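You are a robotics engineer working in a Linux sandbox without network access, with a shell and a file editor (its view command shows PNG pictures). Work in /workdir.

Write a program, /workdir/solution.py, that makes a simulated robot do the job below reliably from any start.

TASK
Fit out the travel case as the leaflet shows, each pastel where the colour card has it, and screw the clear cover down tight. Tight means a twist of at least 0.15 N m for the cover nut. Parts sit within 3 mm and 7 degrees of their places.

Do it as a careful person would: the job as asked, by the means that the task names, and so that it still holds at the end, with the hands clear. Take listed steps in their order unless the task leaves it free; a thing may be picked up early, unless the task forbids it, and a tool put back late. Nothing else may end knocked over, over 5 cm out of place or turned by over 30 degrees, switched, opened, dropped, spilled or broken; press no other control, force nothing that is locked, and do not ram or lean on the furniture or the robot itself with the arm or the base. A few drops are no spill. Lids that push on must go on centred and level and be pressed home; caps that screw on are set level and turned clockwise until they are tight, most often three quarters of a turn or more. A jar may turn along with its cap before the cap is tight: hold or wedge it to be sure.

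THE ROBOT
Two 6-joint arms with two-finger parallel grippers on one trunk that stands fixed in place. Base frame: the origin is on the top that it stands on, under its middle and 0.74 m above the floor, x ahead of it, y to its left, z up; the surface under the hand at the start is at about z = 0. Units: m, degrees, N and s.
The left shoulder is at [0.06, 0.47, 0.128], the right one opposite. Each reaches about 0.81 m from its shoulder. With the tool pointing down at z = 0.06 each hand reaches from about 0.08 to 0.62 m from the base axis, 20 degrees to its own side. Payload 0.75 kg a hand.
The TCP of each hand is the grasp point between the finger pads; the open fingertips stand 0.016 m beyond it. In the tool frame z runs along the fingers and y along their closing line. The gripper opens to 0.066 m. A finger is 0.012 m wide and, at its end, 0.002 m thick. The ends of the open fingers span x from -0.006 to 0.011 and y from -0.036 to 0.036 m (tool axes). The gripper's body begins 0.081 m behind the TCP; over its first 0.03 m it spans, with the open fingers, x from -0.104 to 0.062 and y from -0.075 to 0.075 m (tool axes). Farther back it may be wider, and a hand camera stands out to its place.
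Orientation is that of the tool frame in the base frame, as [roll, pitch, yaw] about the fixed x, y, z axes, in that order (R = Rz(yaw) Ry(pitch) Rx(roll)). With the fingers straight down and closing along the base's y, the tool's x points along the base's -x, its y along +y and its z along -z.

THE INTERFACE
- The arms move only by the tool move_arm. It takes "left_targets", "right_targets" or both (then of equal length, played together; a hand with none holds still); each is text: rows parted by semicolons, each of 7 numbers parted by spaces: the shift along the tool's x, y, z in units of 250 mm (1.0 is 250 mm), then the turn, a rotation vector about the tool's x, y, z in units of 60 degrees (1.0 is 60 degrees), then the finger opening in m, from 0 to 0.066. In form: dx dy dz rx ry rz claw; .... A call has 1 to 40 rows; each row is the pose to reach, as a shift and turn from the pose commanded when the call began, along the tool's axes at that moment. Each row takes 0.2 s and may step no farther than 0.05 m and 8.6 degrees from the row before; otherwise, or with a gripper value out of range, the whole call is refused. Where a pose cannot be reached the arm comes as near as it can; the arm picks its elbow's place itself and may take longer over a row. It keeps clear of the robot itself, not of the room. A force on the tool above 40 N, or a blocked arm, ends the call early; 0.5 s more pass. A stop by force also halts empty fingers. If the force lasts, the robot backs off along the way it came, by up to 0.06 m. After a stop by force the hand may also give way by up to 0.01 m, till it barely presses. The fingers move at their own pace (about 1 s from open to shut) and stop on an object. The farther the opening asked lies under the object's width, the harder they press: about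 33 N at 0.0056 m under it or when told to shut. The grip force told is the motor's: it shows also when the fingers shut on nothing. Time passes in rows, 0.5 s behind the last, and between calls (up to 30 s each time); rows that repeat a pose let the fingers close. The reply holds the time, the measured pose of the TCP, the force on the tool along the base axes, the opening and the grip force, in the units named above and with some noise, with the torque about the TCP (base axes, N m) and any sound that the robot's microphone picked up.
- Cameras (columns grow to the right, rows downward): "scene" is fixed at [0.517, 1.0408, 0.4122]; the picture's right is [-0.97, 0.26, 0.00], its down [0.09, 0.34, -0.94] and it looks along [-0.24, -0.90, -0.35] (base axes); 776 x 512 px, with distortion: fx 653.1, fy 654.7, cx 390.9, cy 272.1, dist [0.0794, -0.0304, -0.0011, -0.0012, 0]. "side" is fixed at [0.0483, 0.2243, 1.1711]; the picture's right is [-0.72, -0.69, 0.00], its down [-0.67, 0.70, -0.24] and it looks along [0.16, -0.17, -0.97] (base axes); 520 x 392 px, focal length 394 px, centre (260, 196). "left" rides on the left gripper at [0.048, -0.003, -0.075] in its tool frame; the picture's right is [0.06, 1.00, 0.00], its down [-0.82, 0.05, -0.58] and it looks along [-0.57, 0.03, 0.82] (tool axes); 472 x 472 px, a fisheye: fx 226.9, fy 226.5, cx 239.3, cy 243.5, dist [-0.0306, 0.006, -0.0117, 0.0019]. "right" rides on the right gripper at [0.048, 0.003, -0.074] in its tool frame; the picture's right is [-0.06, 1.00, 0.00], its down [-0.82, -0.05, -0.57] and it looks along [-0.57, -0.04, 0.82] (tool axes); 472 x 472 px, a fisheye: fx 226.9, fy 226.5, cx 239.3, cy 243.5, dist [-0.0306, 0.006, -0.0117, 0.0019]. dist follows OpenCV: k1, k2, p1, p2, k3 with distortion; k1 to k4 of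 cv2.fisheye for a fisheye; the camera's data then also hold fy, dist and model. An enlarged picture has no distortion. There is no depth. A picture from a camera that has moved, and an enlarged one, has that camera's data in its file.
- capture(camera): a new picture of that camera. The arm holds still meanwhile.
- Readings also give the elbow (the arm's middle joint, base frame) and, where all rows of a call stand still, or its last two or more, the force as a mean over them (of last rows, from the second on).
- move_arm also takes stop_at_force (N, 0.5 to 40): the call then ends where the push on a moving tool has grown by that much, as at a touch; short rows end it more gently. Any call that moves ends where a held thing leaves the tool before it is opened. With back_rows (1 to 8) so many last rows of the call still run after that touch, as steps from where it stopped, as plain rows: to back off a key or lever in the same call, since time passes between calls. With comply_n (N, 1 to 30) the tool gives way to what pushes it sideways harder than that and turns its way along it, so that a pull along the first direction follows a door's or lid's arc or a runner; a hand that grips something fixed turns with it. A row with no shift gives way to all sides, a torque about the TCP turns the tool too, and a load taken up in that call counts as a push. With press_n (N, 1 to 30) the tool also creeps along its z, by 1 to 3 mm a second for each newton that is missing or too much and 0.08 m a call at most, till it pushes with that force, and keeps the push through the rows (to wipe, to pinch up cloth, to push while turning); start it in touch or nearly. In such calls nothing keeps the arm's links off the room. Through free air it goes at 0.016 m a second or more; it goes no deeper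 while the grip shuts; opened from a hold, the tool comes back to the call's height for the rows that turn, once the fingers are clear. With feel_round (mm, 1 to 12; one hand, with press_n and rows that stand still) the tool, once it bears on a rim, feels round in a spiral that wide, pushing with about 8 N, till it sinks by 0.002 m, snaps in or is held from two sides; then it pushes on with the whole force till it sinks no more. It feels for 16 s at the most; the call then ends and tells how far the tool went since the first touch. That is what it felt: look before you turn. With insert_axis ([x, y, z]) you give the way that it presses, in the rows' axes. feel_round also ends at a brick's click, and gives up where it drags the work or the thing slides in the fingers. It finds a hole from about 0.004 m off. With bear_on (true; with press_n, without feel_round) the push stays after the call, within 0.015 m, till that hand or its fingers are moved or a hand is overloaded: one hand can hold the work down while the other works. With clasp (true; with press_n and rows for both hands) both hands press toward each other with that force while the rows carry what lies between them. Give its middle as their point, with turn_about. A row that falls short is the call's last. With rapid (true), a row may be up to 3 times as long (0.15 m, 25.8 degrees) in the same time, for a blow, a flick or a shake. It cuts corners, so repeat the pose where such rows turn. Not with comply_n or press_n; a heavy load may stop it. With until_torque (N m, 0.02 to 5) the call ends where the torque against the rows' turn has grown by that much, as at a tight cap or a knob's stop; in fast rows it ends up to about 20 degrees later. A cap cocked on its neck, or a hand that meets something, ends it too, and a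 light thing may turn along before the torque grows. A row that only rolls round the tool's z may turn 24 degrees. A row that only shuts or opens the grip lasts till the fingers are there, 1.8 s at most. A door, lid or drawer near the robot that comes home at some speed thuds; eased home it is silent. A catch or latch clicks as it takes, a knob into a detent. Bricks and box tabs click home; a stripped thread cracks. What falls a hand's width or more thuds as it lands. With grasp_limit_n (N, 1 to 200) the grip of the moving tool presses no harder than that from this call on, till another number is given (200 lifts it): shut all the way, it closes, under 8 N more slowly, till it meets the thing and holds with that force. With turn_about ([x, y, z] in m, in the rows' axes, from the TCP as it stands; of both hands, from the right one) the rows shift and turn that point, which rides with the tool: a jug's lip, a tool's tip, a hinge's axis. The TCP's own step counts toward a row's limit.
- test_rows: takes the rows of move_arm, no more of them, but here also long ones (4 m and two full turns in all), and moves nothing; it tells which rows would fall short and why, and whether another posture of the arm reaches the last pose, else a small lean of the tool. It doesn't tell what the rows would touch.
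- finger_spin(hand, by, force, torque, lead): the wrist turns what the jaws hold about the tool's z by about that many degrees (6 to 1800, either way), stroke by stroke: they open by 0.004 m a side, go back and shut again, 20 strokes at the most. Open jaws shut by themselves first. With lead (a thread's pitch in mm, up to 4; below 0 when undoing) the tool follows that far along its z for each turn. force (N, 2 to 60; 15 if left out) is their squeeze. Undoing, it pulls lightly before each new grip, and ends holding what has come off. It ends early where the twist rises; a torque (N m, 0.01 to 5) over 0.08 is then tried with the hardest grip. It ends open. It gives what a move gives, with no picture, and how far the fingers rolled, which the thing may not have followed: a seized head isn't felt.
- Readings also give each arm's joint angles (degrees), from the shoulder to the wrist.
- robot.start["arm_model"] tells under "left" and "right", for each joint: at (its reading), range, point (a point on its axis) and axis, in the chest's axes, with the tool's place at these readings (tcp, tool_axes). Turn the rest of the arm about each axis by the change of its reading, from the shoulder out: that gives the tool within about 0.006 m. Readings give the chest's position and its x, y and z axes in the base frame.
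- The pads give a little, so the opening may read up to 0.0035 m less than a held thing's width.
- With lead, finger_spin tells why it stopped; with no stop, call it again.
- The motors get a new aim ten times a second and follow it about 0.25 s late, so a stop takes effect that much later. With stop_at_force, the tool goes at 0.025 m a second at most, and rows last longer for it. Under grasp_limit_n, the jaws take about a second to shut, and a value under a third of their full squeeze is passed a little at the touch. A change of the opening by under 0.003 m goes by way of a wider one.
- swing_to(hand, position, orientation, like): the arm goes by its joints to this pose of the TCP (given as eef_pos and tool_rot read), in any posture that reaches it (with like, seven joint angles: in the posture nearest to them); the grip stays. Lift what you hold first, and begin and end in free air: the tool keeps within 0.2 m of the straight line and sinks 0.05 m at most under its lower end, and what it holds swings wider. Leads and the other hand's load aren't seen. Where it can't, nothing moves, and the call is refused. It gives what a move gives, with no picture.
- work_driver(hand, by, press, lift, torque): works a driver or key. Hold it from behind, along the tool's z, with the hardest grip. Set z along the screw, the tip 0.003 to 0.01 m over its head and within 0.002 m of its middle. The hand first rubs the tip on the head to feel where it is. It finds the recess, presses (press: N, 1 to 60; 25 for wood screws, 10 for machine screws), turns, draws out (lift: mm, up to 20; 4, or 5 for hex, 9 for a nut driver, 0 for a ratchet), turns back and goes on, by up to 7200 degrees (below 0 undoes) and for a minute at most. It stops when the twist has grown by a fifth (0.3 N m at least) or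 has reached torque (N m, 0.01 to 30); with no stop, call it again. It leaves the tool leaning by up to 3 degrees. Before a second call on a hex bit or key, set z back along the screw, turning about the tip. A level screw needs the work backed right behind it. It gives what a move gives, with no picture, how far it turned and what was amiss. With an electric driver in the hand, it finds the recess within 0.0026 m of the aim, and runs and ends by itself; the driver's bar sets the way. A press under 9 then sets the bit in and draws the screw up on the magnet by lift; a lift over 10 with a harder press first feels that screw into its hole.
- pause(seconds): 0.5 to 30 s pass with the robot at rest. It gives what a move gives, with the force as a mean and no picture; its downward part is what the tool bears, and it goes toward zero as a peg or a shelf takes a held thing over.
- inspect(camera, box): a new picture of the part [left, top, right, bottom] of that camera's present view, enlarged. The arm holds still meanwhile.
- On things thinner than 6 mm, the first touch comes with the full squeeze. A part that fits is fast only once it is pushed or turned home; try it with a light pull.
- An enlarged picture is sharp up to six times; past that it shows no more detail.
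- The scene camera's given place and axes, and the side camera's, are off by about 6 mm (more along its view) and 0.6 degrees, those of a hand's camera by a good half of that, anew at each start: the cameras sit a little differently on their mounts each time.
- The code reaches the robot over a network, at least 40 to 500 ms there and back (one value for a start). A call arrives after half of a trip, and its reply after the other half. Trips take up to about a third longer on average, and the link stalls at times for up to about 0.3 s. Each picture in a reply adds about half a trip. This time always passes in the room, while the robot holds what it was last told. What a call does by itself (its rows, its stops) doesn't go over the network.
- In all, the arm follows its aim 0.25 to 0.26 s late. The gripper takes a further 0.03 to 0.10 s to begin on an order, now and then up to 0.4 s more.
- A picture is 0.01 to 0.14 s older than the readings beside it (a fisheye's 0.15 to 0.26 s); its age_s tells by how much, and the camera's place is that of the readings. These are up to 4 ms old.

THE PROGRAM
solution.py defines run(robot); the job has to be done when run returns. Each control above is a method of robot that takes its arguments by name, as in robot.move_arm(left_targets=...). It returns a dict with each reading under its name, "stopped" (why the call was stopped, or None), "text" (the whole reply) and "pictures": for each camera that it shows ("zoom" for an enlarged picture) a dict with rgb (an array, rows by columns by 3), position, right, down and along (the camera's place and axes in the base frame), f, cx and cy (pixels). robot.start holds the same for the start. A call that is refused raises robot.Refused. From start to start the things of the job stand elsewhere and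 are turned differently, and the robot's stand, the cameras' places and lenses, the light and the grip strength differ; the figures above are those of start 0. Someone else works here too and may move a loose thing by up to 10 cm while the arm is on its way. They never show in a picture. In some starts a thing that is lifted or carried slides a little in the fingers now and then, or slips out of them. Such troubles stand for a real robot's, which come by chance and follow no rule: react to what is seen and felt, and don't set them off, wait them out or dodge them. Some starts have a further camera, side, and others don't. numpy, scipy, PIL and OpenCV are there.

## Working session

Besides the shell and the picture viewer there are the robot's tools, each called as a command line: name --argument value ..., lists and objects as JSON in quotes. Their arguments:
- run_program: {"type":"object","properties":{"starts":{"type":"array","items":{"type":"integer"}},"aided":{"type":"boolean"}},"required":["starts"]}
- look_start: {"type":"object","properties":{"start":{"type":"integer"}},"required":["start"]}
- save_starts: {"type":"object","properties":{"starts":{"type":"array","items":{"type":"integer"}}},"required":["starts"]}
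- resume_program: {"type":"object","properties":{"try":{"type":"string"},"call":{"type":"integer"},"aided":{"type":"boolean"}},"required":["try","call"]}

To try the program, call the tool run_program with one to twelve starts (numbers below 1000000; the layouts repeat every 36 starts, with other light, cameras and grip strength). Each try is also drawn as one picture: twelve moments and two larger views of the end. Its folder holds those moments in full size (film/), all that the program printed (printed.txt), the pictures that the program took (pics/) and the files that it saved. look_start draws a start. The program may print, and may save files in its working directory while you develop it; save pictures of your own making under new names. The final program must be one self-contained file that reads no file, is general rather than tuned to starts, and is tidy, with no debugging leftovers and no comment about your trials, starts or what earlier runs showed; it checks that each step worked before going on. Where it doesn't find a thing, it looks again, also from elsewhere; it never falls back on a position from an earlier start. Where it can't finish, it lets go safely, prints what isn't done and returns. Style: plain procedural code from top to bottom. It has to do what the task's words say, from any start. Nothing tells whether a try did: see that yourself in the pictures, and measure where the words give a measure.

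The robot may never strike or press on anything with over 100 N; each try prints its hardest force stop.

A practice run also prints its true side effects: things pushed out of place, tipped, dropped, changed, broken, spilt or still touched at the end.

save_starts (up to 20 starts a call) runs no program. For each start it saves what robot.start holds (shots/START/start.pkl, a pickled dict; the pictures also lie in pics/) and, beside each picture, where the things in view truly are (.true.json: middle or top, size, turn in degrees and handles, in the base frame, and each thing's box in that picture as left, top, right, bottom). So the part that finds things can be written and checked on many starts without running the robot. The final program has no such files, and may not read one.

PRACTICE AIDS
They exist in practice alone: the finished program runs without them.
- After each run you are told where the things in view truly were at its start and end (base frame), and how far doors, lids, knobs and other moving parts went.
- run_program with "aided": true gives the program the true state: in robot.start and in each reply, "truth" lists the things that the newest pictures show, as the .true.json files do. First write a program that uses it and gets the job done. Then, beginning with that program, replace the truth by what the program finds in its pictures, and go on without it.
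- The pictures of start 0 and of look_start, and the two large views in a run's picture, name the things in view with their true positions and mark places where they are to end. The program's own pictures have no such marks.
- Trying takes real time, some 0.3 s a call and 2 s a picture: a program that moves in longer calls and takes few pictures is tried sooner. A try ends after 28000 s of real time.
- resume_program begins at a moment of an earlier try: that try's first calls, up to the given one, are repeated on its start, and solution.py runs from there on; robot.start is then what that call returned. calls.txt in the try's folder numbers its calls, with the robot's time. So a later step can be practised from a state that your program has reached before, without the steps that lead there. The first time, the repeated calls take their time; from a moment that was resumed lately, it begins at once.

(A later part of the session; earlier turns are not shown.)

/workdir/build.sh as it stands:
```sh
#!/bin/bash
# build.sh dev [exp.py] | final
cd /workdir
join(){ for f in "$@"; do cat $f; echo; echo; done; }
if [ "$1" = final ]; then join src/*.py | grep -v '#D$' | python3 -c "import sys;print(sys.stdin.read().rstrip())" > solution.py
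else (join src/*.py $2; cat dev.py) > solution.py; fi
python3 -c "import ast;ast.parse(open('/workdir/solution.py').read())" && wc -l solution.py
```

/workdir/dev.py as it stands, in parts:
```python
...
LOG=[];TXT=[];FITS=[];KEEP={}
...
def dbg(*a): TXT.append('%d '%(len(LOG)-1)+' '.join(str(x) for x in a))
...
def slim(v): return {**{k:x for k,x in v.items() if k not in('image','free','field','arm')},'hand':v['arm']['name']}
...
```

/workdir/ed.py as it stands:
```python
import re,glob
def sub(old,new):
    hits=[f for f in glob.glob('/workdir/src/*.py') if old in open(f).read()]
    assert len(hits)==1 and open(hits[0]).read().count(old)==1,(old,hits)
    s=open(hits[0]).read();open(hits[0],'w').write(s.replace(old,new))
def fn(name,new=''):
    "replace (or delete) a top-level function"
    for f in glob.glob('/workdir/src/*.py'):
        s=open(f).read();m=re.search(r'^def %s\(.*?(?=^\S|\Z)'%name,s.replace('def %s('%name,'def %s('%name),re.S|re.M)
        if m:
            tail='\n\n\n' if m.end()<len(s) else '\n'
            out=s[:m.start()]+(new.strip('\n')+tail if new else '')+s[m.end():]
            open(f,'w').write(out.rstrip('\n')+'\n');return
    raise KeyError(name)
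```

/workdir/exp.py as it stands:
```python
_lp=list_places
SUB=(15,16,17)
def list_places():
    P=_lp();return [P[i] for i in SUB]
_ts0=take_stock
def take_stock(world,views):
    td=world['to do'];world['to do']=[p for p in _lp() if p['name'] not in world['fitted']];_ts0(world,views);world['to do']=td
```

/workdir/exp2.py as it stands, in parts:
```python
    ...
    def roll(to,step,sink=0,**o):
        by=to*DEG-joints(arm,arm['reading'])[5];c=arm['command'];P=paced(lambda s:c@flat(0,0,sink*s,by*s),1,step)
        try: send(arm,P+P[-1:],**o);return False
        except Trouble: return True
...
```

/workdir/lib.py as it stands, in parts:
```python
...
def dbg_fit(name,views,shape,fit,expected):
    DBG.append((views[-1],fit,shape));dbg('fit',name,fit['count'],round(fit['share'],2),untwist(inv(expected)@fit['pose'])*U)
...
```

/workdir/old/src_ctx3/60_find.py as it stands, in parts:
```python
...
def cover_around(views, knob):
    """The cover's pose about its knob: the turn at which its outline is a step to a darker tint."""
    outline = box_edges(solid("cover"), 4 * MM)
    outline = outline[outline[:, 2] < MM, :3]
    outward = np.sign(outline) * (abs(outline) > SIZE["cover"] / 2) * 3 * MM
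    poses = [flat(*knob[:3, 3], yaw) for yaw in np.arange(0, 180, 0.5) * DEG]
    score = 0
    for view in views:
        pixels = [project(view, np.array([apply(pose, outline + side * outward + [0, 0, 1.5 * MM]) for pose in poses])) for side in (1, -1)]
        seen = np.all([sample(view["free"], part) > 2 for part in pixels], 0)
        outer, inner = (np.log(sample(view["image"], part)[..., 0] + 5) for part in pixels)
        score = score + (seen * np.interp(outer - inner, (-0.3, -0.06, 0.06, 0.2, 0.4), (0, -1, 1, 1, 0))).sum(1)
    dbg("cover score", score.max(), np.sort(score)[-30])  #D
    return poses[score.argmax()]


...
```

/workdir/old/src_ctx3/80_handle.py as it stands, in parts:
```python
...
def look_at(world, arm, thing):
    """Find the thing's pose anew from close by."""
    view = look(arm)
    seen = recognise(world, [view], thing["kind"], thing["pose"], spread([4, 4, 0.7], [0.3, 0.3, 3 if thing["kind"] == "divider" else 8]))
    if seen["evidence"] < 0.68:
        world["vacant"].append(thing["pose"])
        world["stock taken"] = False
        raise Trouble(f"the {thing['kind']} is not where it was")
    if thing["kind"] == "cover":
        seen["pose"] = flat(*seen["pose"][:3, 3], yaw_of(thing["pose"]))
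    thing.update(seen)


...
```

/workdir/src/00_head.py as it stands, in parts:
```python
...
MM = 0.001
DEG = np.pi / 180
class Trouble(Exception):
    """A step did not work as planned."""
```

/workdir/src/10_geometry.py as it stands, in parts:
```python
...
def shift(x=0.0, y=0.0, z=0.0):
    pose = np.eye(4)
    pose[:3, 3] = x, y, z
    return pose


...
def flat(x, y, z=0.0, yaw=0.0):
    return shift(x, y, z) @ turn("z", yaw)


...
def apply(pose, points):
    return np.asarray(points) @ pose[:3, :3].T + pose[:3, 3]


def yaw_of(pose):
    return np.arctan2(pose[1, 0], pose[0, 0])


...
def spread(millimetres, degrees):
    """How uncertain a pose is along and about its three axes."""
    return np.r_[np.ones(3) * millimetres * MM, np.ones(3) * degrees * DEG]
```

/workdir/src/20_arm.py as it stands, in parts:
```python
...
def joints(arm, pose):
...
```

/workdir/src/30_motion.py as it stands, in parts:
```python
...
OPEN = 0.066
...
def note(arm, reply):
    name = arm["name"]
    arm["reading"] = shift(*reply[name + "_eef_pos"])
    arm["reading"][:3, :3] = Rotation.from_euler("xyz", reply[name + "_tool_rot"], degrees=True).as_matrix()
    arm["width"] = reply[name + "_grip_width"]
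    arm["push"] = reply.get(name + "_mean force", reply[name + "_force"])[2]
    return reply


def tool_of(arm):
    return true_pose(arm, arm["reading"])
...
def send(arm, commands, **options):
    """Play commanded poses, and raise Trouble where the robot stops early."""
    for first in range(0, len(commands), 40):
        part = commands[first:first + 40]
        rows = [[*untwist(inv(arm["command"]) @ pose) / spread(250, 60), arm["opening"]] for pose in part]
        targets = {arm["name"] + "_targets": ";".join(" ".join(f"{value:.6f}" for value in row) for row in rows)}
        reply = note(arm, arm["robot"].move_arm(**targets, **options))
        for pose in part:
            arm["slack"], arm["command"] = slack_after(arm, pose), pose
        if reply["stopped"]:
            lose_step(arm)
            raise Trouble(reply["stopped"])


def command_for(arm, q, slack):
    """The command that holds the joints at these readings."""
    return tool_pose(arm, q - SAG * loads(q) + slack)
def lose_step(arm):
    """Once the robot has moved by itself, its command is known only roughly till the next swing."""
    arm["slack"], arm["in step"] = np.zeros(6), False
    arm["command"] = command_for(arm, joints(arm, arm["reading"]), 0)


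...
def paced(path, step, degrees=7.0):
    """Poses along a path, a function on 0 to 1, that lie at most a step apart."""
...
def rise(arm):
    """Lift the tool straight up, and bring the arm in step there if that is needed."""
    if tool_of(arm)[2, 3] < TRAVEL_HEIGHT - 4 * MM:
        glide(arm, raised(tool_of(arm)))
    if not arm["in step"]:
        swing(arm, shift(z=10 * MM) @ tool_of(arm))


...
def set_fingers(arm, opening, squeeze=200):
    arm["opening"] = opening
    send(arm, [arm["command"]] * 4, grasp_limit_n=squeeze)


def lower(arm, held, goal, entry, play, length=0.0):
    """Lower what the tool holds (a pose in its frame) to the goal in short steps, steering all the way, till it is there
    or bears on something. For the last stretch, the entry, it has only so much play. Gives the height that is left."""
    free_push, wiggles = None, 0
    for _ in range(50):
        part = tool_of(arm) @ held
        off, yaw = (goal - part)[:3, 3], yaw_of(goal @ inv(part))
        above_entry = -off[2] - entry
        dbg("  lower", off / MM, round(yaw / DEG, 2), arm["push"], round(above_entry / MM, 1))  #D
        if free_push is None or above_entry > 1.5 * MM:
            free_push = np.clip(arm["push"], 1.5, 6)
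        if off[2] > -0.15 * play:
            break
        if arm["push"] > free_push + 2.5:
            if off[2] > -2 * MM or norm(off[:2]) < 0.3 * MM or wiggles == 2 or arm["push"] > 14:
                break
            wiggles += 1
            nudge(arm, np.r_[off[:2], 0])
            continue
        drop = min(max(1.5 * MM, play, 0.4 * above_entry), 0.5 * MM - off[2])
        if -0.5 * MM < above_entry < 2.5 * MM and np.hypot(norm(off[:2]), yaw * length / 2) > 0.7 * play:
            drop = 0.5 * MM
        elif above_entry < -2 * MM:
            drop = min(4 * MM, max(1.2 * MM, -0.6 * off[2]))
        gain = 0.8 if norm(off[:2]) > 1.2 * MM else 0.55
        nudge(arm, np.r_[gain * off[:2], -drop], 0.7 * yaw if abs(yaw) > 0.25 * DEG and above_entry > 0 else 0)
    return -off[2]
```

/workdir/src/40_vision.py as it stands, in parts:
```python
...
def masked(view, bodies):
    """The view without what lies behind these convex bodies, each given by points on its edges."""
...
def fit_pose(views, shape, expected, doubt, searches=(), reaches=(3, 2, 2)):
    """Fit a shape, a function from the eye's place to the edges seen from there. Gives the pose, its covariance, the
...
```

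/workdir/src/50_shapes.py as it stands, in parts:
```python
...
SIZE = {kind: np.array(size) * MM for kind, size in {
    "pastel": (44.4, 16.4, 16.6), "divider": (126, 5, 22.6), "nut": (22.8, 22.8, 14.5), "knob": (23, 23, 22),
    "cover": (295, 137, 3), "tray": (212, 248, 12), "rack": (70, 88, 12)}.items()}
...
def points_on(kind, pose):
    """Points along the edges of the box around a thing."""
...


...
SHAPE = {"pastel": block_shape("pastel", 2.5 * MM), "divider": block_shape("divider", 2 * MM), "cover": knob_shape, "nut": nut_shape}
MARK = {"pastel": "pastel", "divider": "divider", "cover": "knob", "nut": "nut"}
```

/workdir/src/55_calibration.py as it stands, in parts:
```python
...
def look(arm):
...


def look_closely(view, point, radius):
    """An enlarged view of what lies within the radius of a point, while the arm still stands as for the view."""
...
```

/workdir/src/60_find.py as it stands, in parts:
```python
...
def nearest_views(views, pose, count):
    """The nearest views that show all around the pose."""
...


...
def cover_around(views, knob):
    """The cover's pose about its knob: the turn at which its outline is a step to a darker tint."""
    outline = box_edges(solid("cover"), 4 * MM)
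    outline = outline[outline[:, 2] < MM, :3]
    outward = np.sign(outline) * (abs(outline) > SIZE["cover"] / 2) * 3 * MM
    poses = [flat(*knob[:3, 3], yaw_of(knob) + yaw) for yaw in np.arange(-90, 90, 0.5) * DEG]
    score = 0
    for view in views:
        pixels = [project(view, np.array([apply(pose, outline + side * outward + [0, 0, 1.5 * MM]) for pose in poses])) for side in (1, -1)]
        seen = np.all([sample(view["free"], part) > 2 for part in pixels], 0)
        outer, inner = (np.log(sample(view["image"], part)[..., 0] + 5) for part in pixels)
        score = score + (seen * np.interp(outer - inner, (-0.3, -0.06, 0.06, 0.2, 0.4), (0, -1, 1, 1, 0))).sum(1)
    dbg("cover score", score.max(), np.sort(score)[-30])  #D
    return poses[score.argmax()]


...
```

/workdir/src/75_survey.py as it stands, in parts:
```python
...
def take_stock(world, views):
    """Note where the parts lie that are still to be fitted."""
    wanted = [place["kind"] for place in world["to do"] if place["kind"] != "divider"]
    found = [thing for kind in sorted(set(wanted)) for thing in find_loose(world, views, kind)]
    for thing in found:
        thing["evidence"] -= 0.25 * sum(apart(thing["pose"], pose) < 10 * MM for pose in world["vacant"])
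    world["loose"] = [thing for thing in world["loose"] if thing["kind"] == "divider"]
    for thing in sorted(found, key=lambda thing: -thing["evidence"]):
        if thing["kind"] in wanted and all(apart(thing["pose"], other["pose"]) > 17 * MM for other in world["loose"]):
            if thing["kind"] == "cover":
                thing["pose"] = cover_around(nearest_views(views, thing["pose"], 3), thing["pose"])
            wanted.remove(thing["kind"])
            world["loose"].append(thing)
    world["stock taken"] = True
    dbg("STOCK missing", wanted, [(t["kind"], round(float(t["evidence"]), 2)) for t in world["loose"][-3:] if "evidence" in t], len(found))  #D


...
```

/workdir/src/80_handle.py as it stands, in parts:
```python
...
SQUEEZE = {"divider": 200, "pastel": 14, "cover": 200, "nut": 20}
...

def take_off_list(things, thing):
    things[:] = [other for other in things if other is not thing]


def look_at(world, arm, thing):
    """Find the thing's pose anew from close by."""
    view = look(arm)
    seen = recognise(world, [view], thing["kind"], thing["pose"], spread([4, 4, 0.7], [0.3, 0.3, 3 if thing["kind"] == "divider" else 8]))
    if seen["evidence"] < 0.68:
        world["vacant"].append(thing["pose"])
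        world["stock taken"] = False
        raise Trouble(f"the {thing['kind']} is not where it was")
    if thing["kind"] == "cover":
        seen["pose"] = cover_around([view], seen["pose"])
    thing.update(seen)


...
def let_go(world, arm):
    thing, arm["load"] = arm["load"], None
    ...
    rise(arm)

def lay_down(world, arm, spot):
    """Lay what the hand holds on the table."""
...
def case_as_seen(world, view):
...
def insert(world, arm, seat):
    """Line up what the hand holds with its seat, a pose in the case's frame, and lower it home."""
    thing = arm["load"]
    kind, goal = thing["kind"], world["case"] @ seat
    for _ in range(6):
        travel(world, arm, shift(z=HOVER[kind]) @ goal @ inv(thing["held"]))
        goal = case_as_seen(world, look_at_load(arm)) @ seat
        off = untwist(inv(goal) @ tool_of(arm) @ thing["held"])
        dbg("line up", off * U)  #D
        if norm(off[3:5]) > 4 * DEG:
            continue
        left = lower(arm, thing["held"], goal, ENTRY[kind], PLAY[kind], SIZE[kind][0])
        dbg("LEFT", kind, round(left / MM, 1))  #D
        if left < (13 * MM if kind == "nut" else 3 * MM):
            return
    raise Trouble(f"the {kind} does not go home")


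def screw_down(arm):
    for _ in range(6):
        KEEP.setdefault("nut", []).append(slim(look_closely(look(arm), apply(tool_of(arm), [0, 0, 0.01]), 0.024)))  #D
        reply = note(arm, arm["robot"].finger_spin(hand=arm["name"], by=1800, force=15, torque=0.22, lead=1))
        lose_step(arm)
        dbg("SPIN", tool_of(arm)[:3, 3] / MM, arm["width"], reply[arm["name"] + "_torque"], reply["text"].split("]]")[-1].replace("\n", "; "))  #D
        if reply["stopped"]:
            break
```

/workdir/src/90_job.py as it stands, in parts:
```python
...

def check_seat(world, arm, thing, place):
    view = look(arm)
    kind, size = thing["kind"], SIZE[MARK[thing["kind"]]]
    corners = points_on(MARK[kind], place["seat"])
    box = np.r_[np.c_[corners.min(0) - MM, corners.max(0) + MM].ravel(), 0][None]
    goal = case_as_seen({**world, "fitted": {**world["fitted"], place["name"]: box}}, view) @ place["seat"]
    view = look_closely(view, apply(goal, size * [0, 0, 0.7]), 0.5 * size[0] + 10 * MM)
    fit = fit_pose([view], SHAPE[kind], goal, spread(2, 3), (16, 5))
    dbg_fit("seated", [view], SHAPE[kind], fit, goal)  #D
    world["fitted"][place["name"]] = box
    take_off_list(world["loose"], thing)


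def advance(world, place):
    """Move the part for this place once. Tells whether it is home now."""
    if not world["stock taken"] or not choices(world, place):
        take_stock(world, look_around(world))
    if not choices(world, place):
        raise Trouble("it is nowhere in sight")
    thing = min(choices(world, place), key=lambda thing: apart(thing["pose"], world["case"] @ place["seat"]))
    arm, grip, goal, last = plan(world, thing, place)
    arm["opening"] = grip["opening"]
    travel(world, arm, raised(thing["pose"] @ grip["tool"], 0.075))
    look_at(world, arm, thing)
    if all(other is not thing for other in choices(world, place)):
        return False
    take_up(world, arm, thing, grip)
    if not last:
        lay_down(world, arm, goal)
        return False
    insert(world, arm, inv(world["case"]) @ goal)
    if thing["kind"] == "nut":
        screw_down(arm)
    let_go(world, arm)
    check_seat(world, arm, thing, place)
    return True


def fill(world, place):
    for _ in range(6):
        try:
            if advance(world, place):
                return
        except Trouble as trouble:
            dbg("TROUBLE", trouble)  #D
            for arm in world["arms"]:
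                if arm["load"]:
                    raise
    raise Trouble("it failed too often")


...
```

```bash
cd /workdir
python3 - <<'E'
from ed import *
sub('''        if reply["stopped"]:
            lose_step(arm)
            raise Trouble(reply["stopped"])
''','''        if reply["stopped"]:
            lose_step(arm)
        if arm["load"] and (arm["width"] < arm["load"]["grip"]["width"] / 2 or "left the tool" in str(reply["stopped"])):
            raise Dropped(f"the {arm['load']['kind']} slipped out of the fingers")
        if reply["stopped"]:
            raise Trouble(reply["stopped"])
''')
sub('''    """A step did not work as planned."""''','''    """A step did not work as planned."""


class Dropped(Trouble):
    """What a hand held is gone."""''')
sub('''    return reply


def tool_of''','''    arm["twist"] = reply[name + "_torque"][2]
    return reply


def tool_of''')
sub('''def lower(arm''','''def roll(arm, by, degrees, sink=0.0, **options):
    """Roll the wrist, so many degrees a row, while the tool sinks. Clockwise is positive."""
    commands = paced(lambda share: arm["command"] @ flat(0, 0, sink * share, by * share), 1, degrees)
    send(arm, commands + commands[-1:], **options)


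def lower(arm''')
sub('''        seen["pose"] = cover_around([view], seen["pose"])
''','''        seen["pose"] = flat(*seen["pose"][:3, 3], yaw_of(thing["pose"]))
''')
sub('''    poses = [flat(*knob[:3, 3], yaw_of(knob) + yaw) for yaw in np.arange(-90, 90, 0.5) * DEG]''','''    poses = [flat(*knob[:3, 3], yaw) for yaw in np.arange(0, 180, 0.5) * DEG]''')
sub('cover_around(nearest_views(views, thing["pose"], 3)','cover_around(nearest_views(views, thing["pose"], 6)')
sub('dbg("cover score", score.max(), np.sort(score)[-30])','dbg("cover score", round(score.max()), round(np.roll(score, -score.argmax())[40:-40].max()))')
fn('screw_down','''
def look_at_seat(world, arm, kind, seat):
    """Where the hand's camera sees a seat in the case, and the fit of a part near it."""
    view, size = look(arm), SIZE[MARK[kind]]
    goal = case_as_seen(world, masked(view, [points_on(MARK[kind], world["case"] @ seat)])) @ seat
    view = look_closely(view, apply(goal, size * [0, 0, 0.7]), 0.5 * size[0] + 10 * MM)
    fit = fit_pose([view], SHAPE[kind], goal, spread(2, 3), (16, 5))
    dbg_fit("seated " + kind, [view], SHAPE[kind], fit, goal)  #D
    return goal, fit


def run_down(arm, lowest):
    """Turn the nut between the fingers by one stroke and go back for the next. Tells whether it has become snug."""
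    set_fingers(arm, 0, SQUEEZE["nut"])
    stroke, snug = STROKE_END - joints(arm, arm["reading"])[5], False
    height = max(tool_of(arm)[2, 3] - PITCH, lowest)
    try:
        roll(arm, stroke, 8.4, PITCH * stroke / (2 * np.pi), until_torque=0.1)
    except Trouble:
        snug = True
    centre = np.r_[tool_of(arm)[:2, 3], height]
    dbg("stroke", tool_of(arm)[:3, 3] / MM, round(lowest / MM), arm["width"], arm["twist"], arm["push"])  #D
    set_fingers(arm, SIZE["nut"][0] + 14 * MM)
    roll(arm, -STROKE_END - joints(arm, arm["reading"])[5], 22)
    send(arm, [shift(*0.6 * (centre - tool_of(arm)[:3, 3])) @ arm["command"]] * 3)
    return snug


def tighten(arm):
    """Turn a snug nut on in small steps with the full grip. Gives the twist that it bore, less the wrist's friction."""
    idle, twists = [], [0, 0]
    for _ in range(3):
        roll(arm, 4 * DEG, 5)
        idle.append(arm["twist"])
    set_fingers(arm, 0)
    while len(twists) < 26 and sorted(twists)[-2] < 9 * TIGHT:
        roll(arm, 4 * DEG, 5)
        twists.append(arm["twist"] - np.mean(idle))
    dbg("TWISTS", LOG[-1][2][arm["name"] + "_grasp_force"], idle, np.array(twists[2:]))  #D
    set_fingers(arm, SIZE["nut"][0] + 14 * MM)
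    return sorted(twists)[-2]


def screw_down(world, arm, seat):
    """Screw the nut that the hand has set on its stud down tight."""
    lowest = (world["case"] @ seat @ arm["load"]["grip"]["tool"])[2, 3]
    arm["load"] = None
    for stroke in range(16):
        if run_down(arm, lowest) or stroke > 8:
            goal, fit = look_at_seat(world, arm, "nut", seat)
            if fit["pose"][2, 3] < goal[2, 3] + 2.5 * MM and tighten(arm) > 1.2 * TIGHT:
                return
    raise Trouble("the nut does not get tight")
''')
sub('''

def take_off_list''','''PITCH, STROKE_END, TIGHT = 1 * MM, 155 * DEG, 0.15


def take_off_list''')
fn('check_seat','''
def check_seat(world, arm, thing, place):
    look_at_seat(world, arm, thing["kind"], place["seat"])
    corners = points_on(MARK[thing["kind"]], place["seat"])
    world["fitted"][place["name"]] = np.r_[np.c_[corners.min(0) - MM, corners.max(0) + MM].ravel(), 0][None]
    take_off_list(world["loose"], thing)
''')
sub('''        screw_down(arm)
    let_go(world, arm)
''','''        screw_down(world, arm, place["seat"])
        rise(arm)
    else:
        let_go(world, arm)
''')
sub('''    if not world["stock taken"] or''','''    for arm in world["arms"]:
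        if arm["load"]:
            lay_down(world, arm, arm["load"]["pose"])
    if not world["stock taken"] or''')
sub('''        except Trouble as trouble:
            dbg("TROUBLE", trouble)  #D
            for arm in world["arms"]:
                if arm["load"]:
                    raise
''','''        except Dropped as trouble:
            for arm in world["arms"]:
                if arm["load"]:
                    dbg("DROPPED", trouble, (tool_of(arm) @ arm["load"]["held"])[:3, 3] / MM, arm["load"]["pose"][:3, 3] / MM, arm["width"])  #D
                    arm["load"], world["stock taken"] = None, False
                    set_fingers(arm, OPEN)
                    KEEP.setdefault("drop", []).append(slim(look(arm)))  #D
        except Trouble as trouble:
            dbg("TROUBLE", trouble)  #D
''')
sub('if left < (13 * MM if kind == "nut" else 3 * MM):','if left < (9.5 * MM if kind == "nut" else 3 * MM):')
E
./build.sh dev
```

```text
1396 solution.py
```

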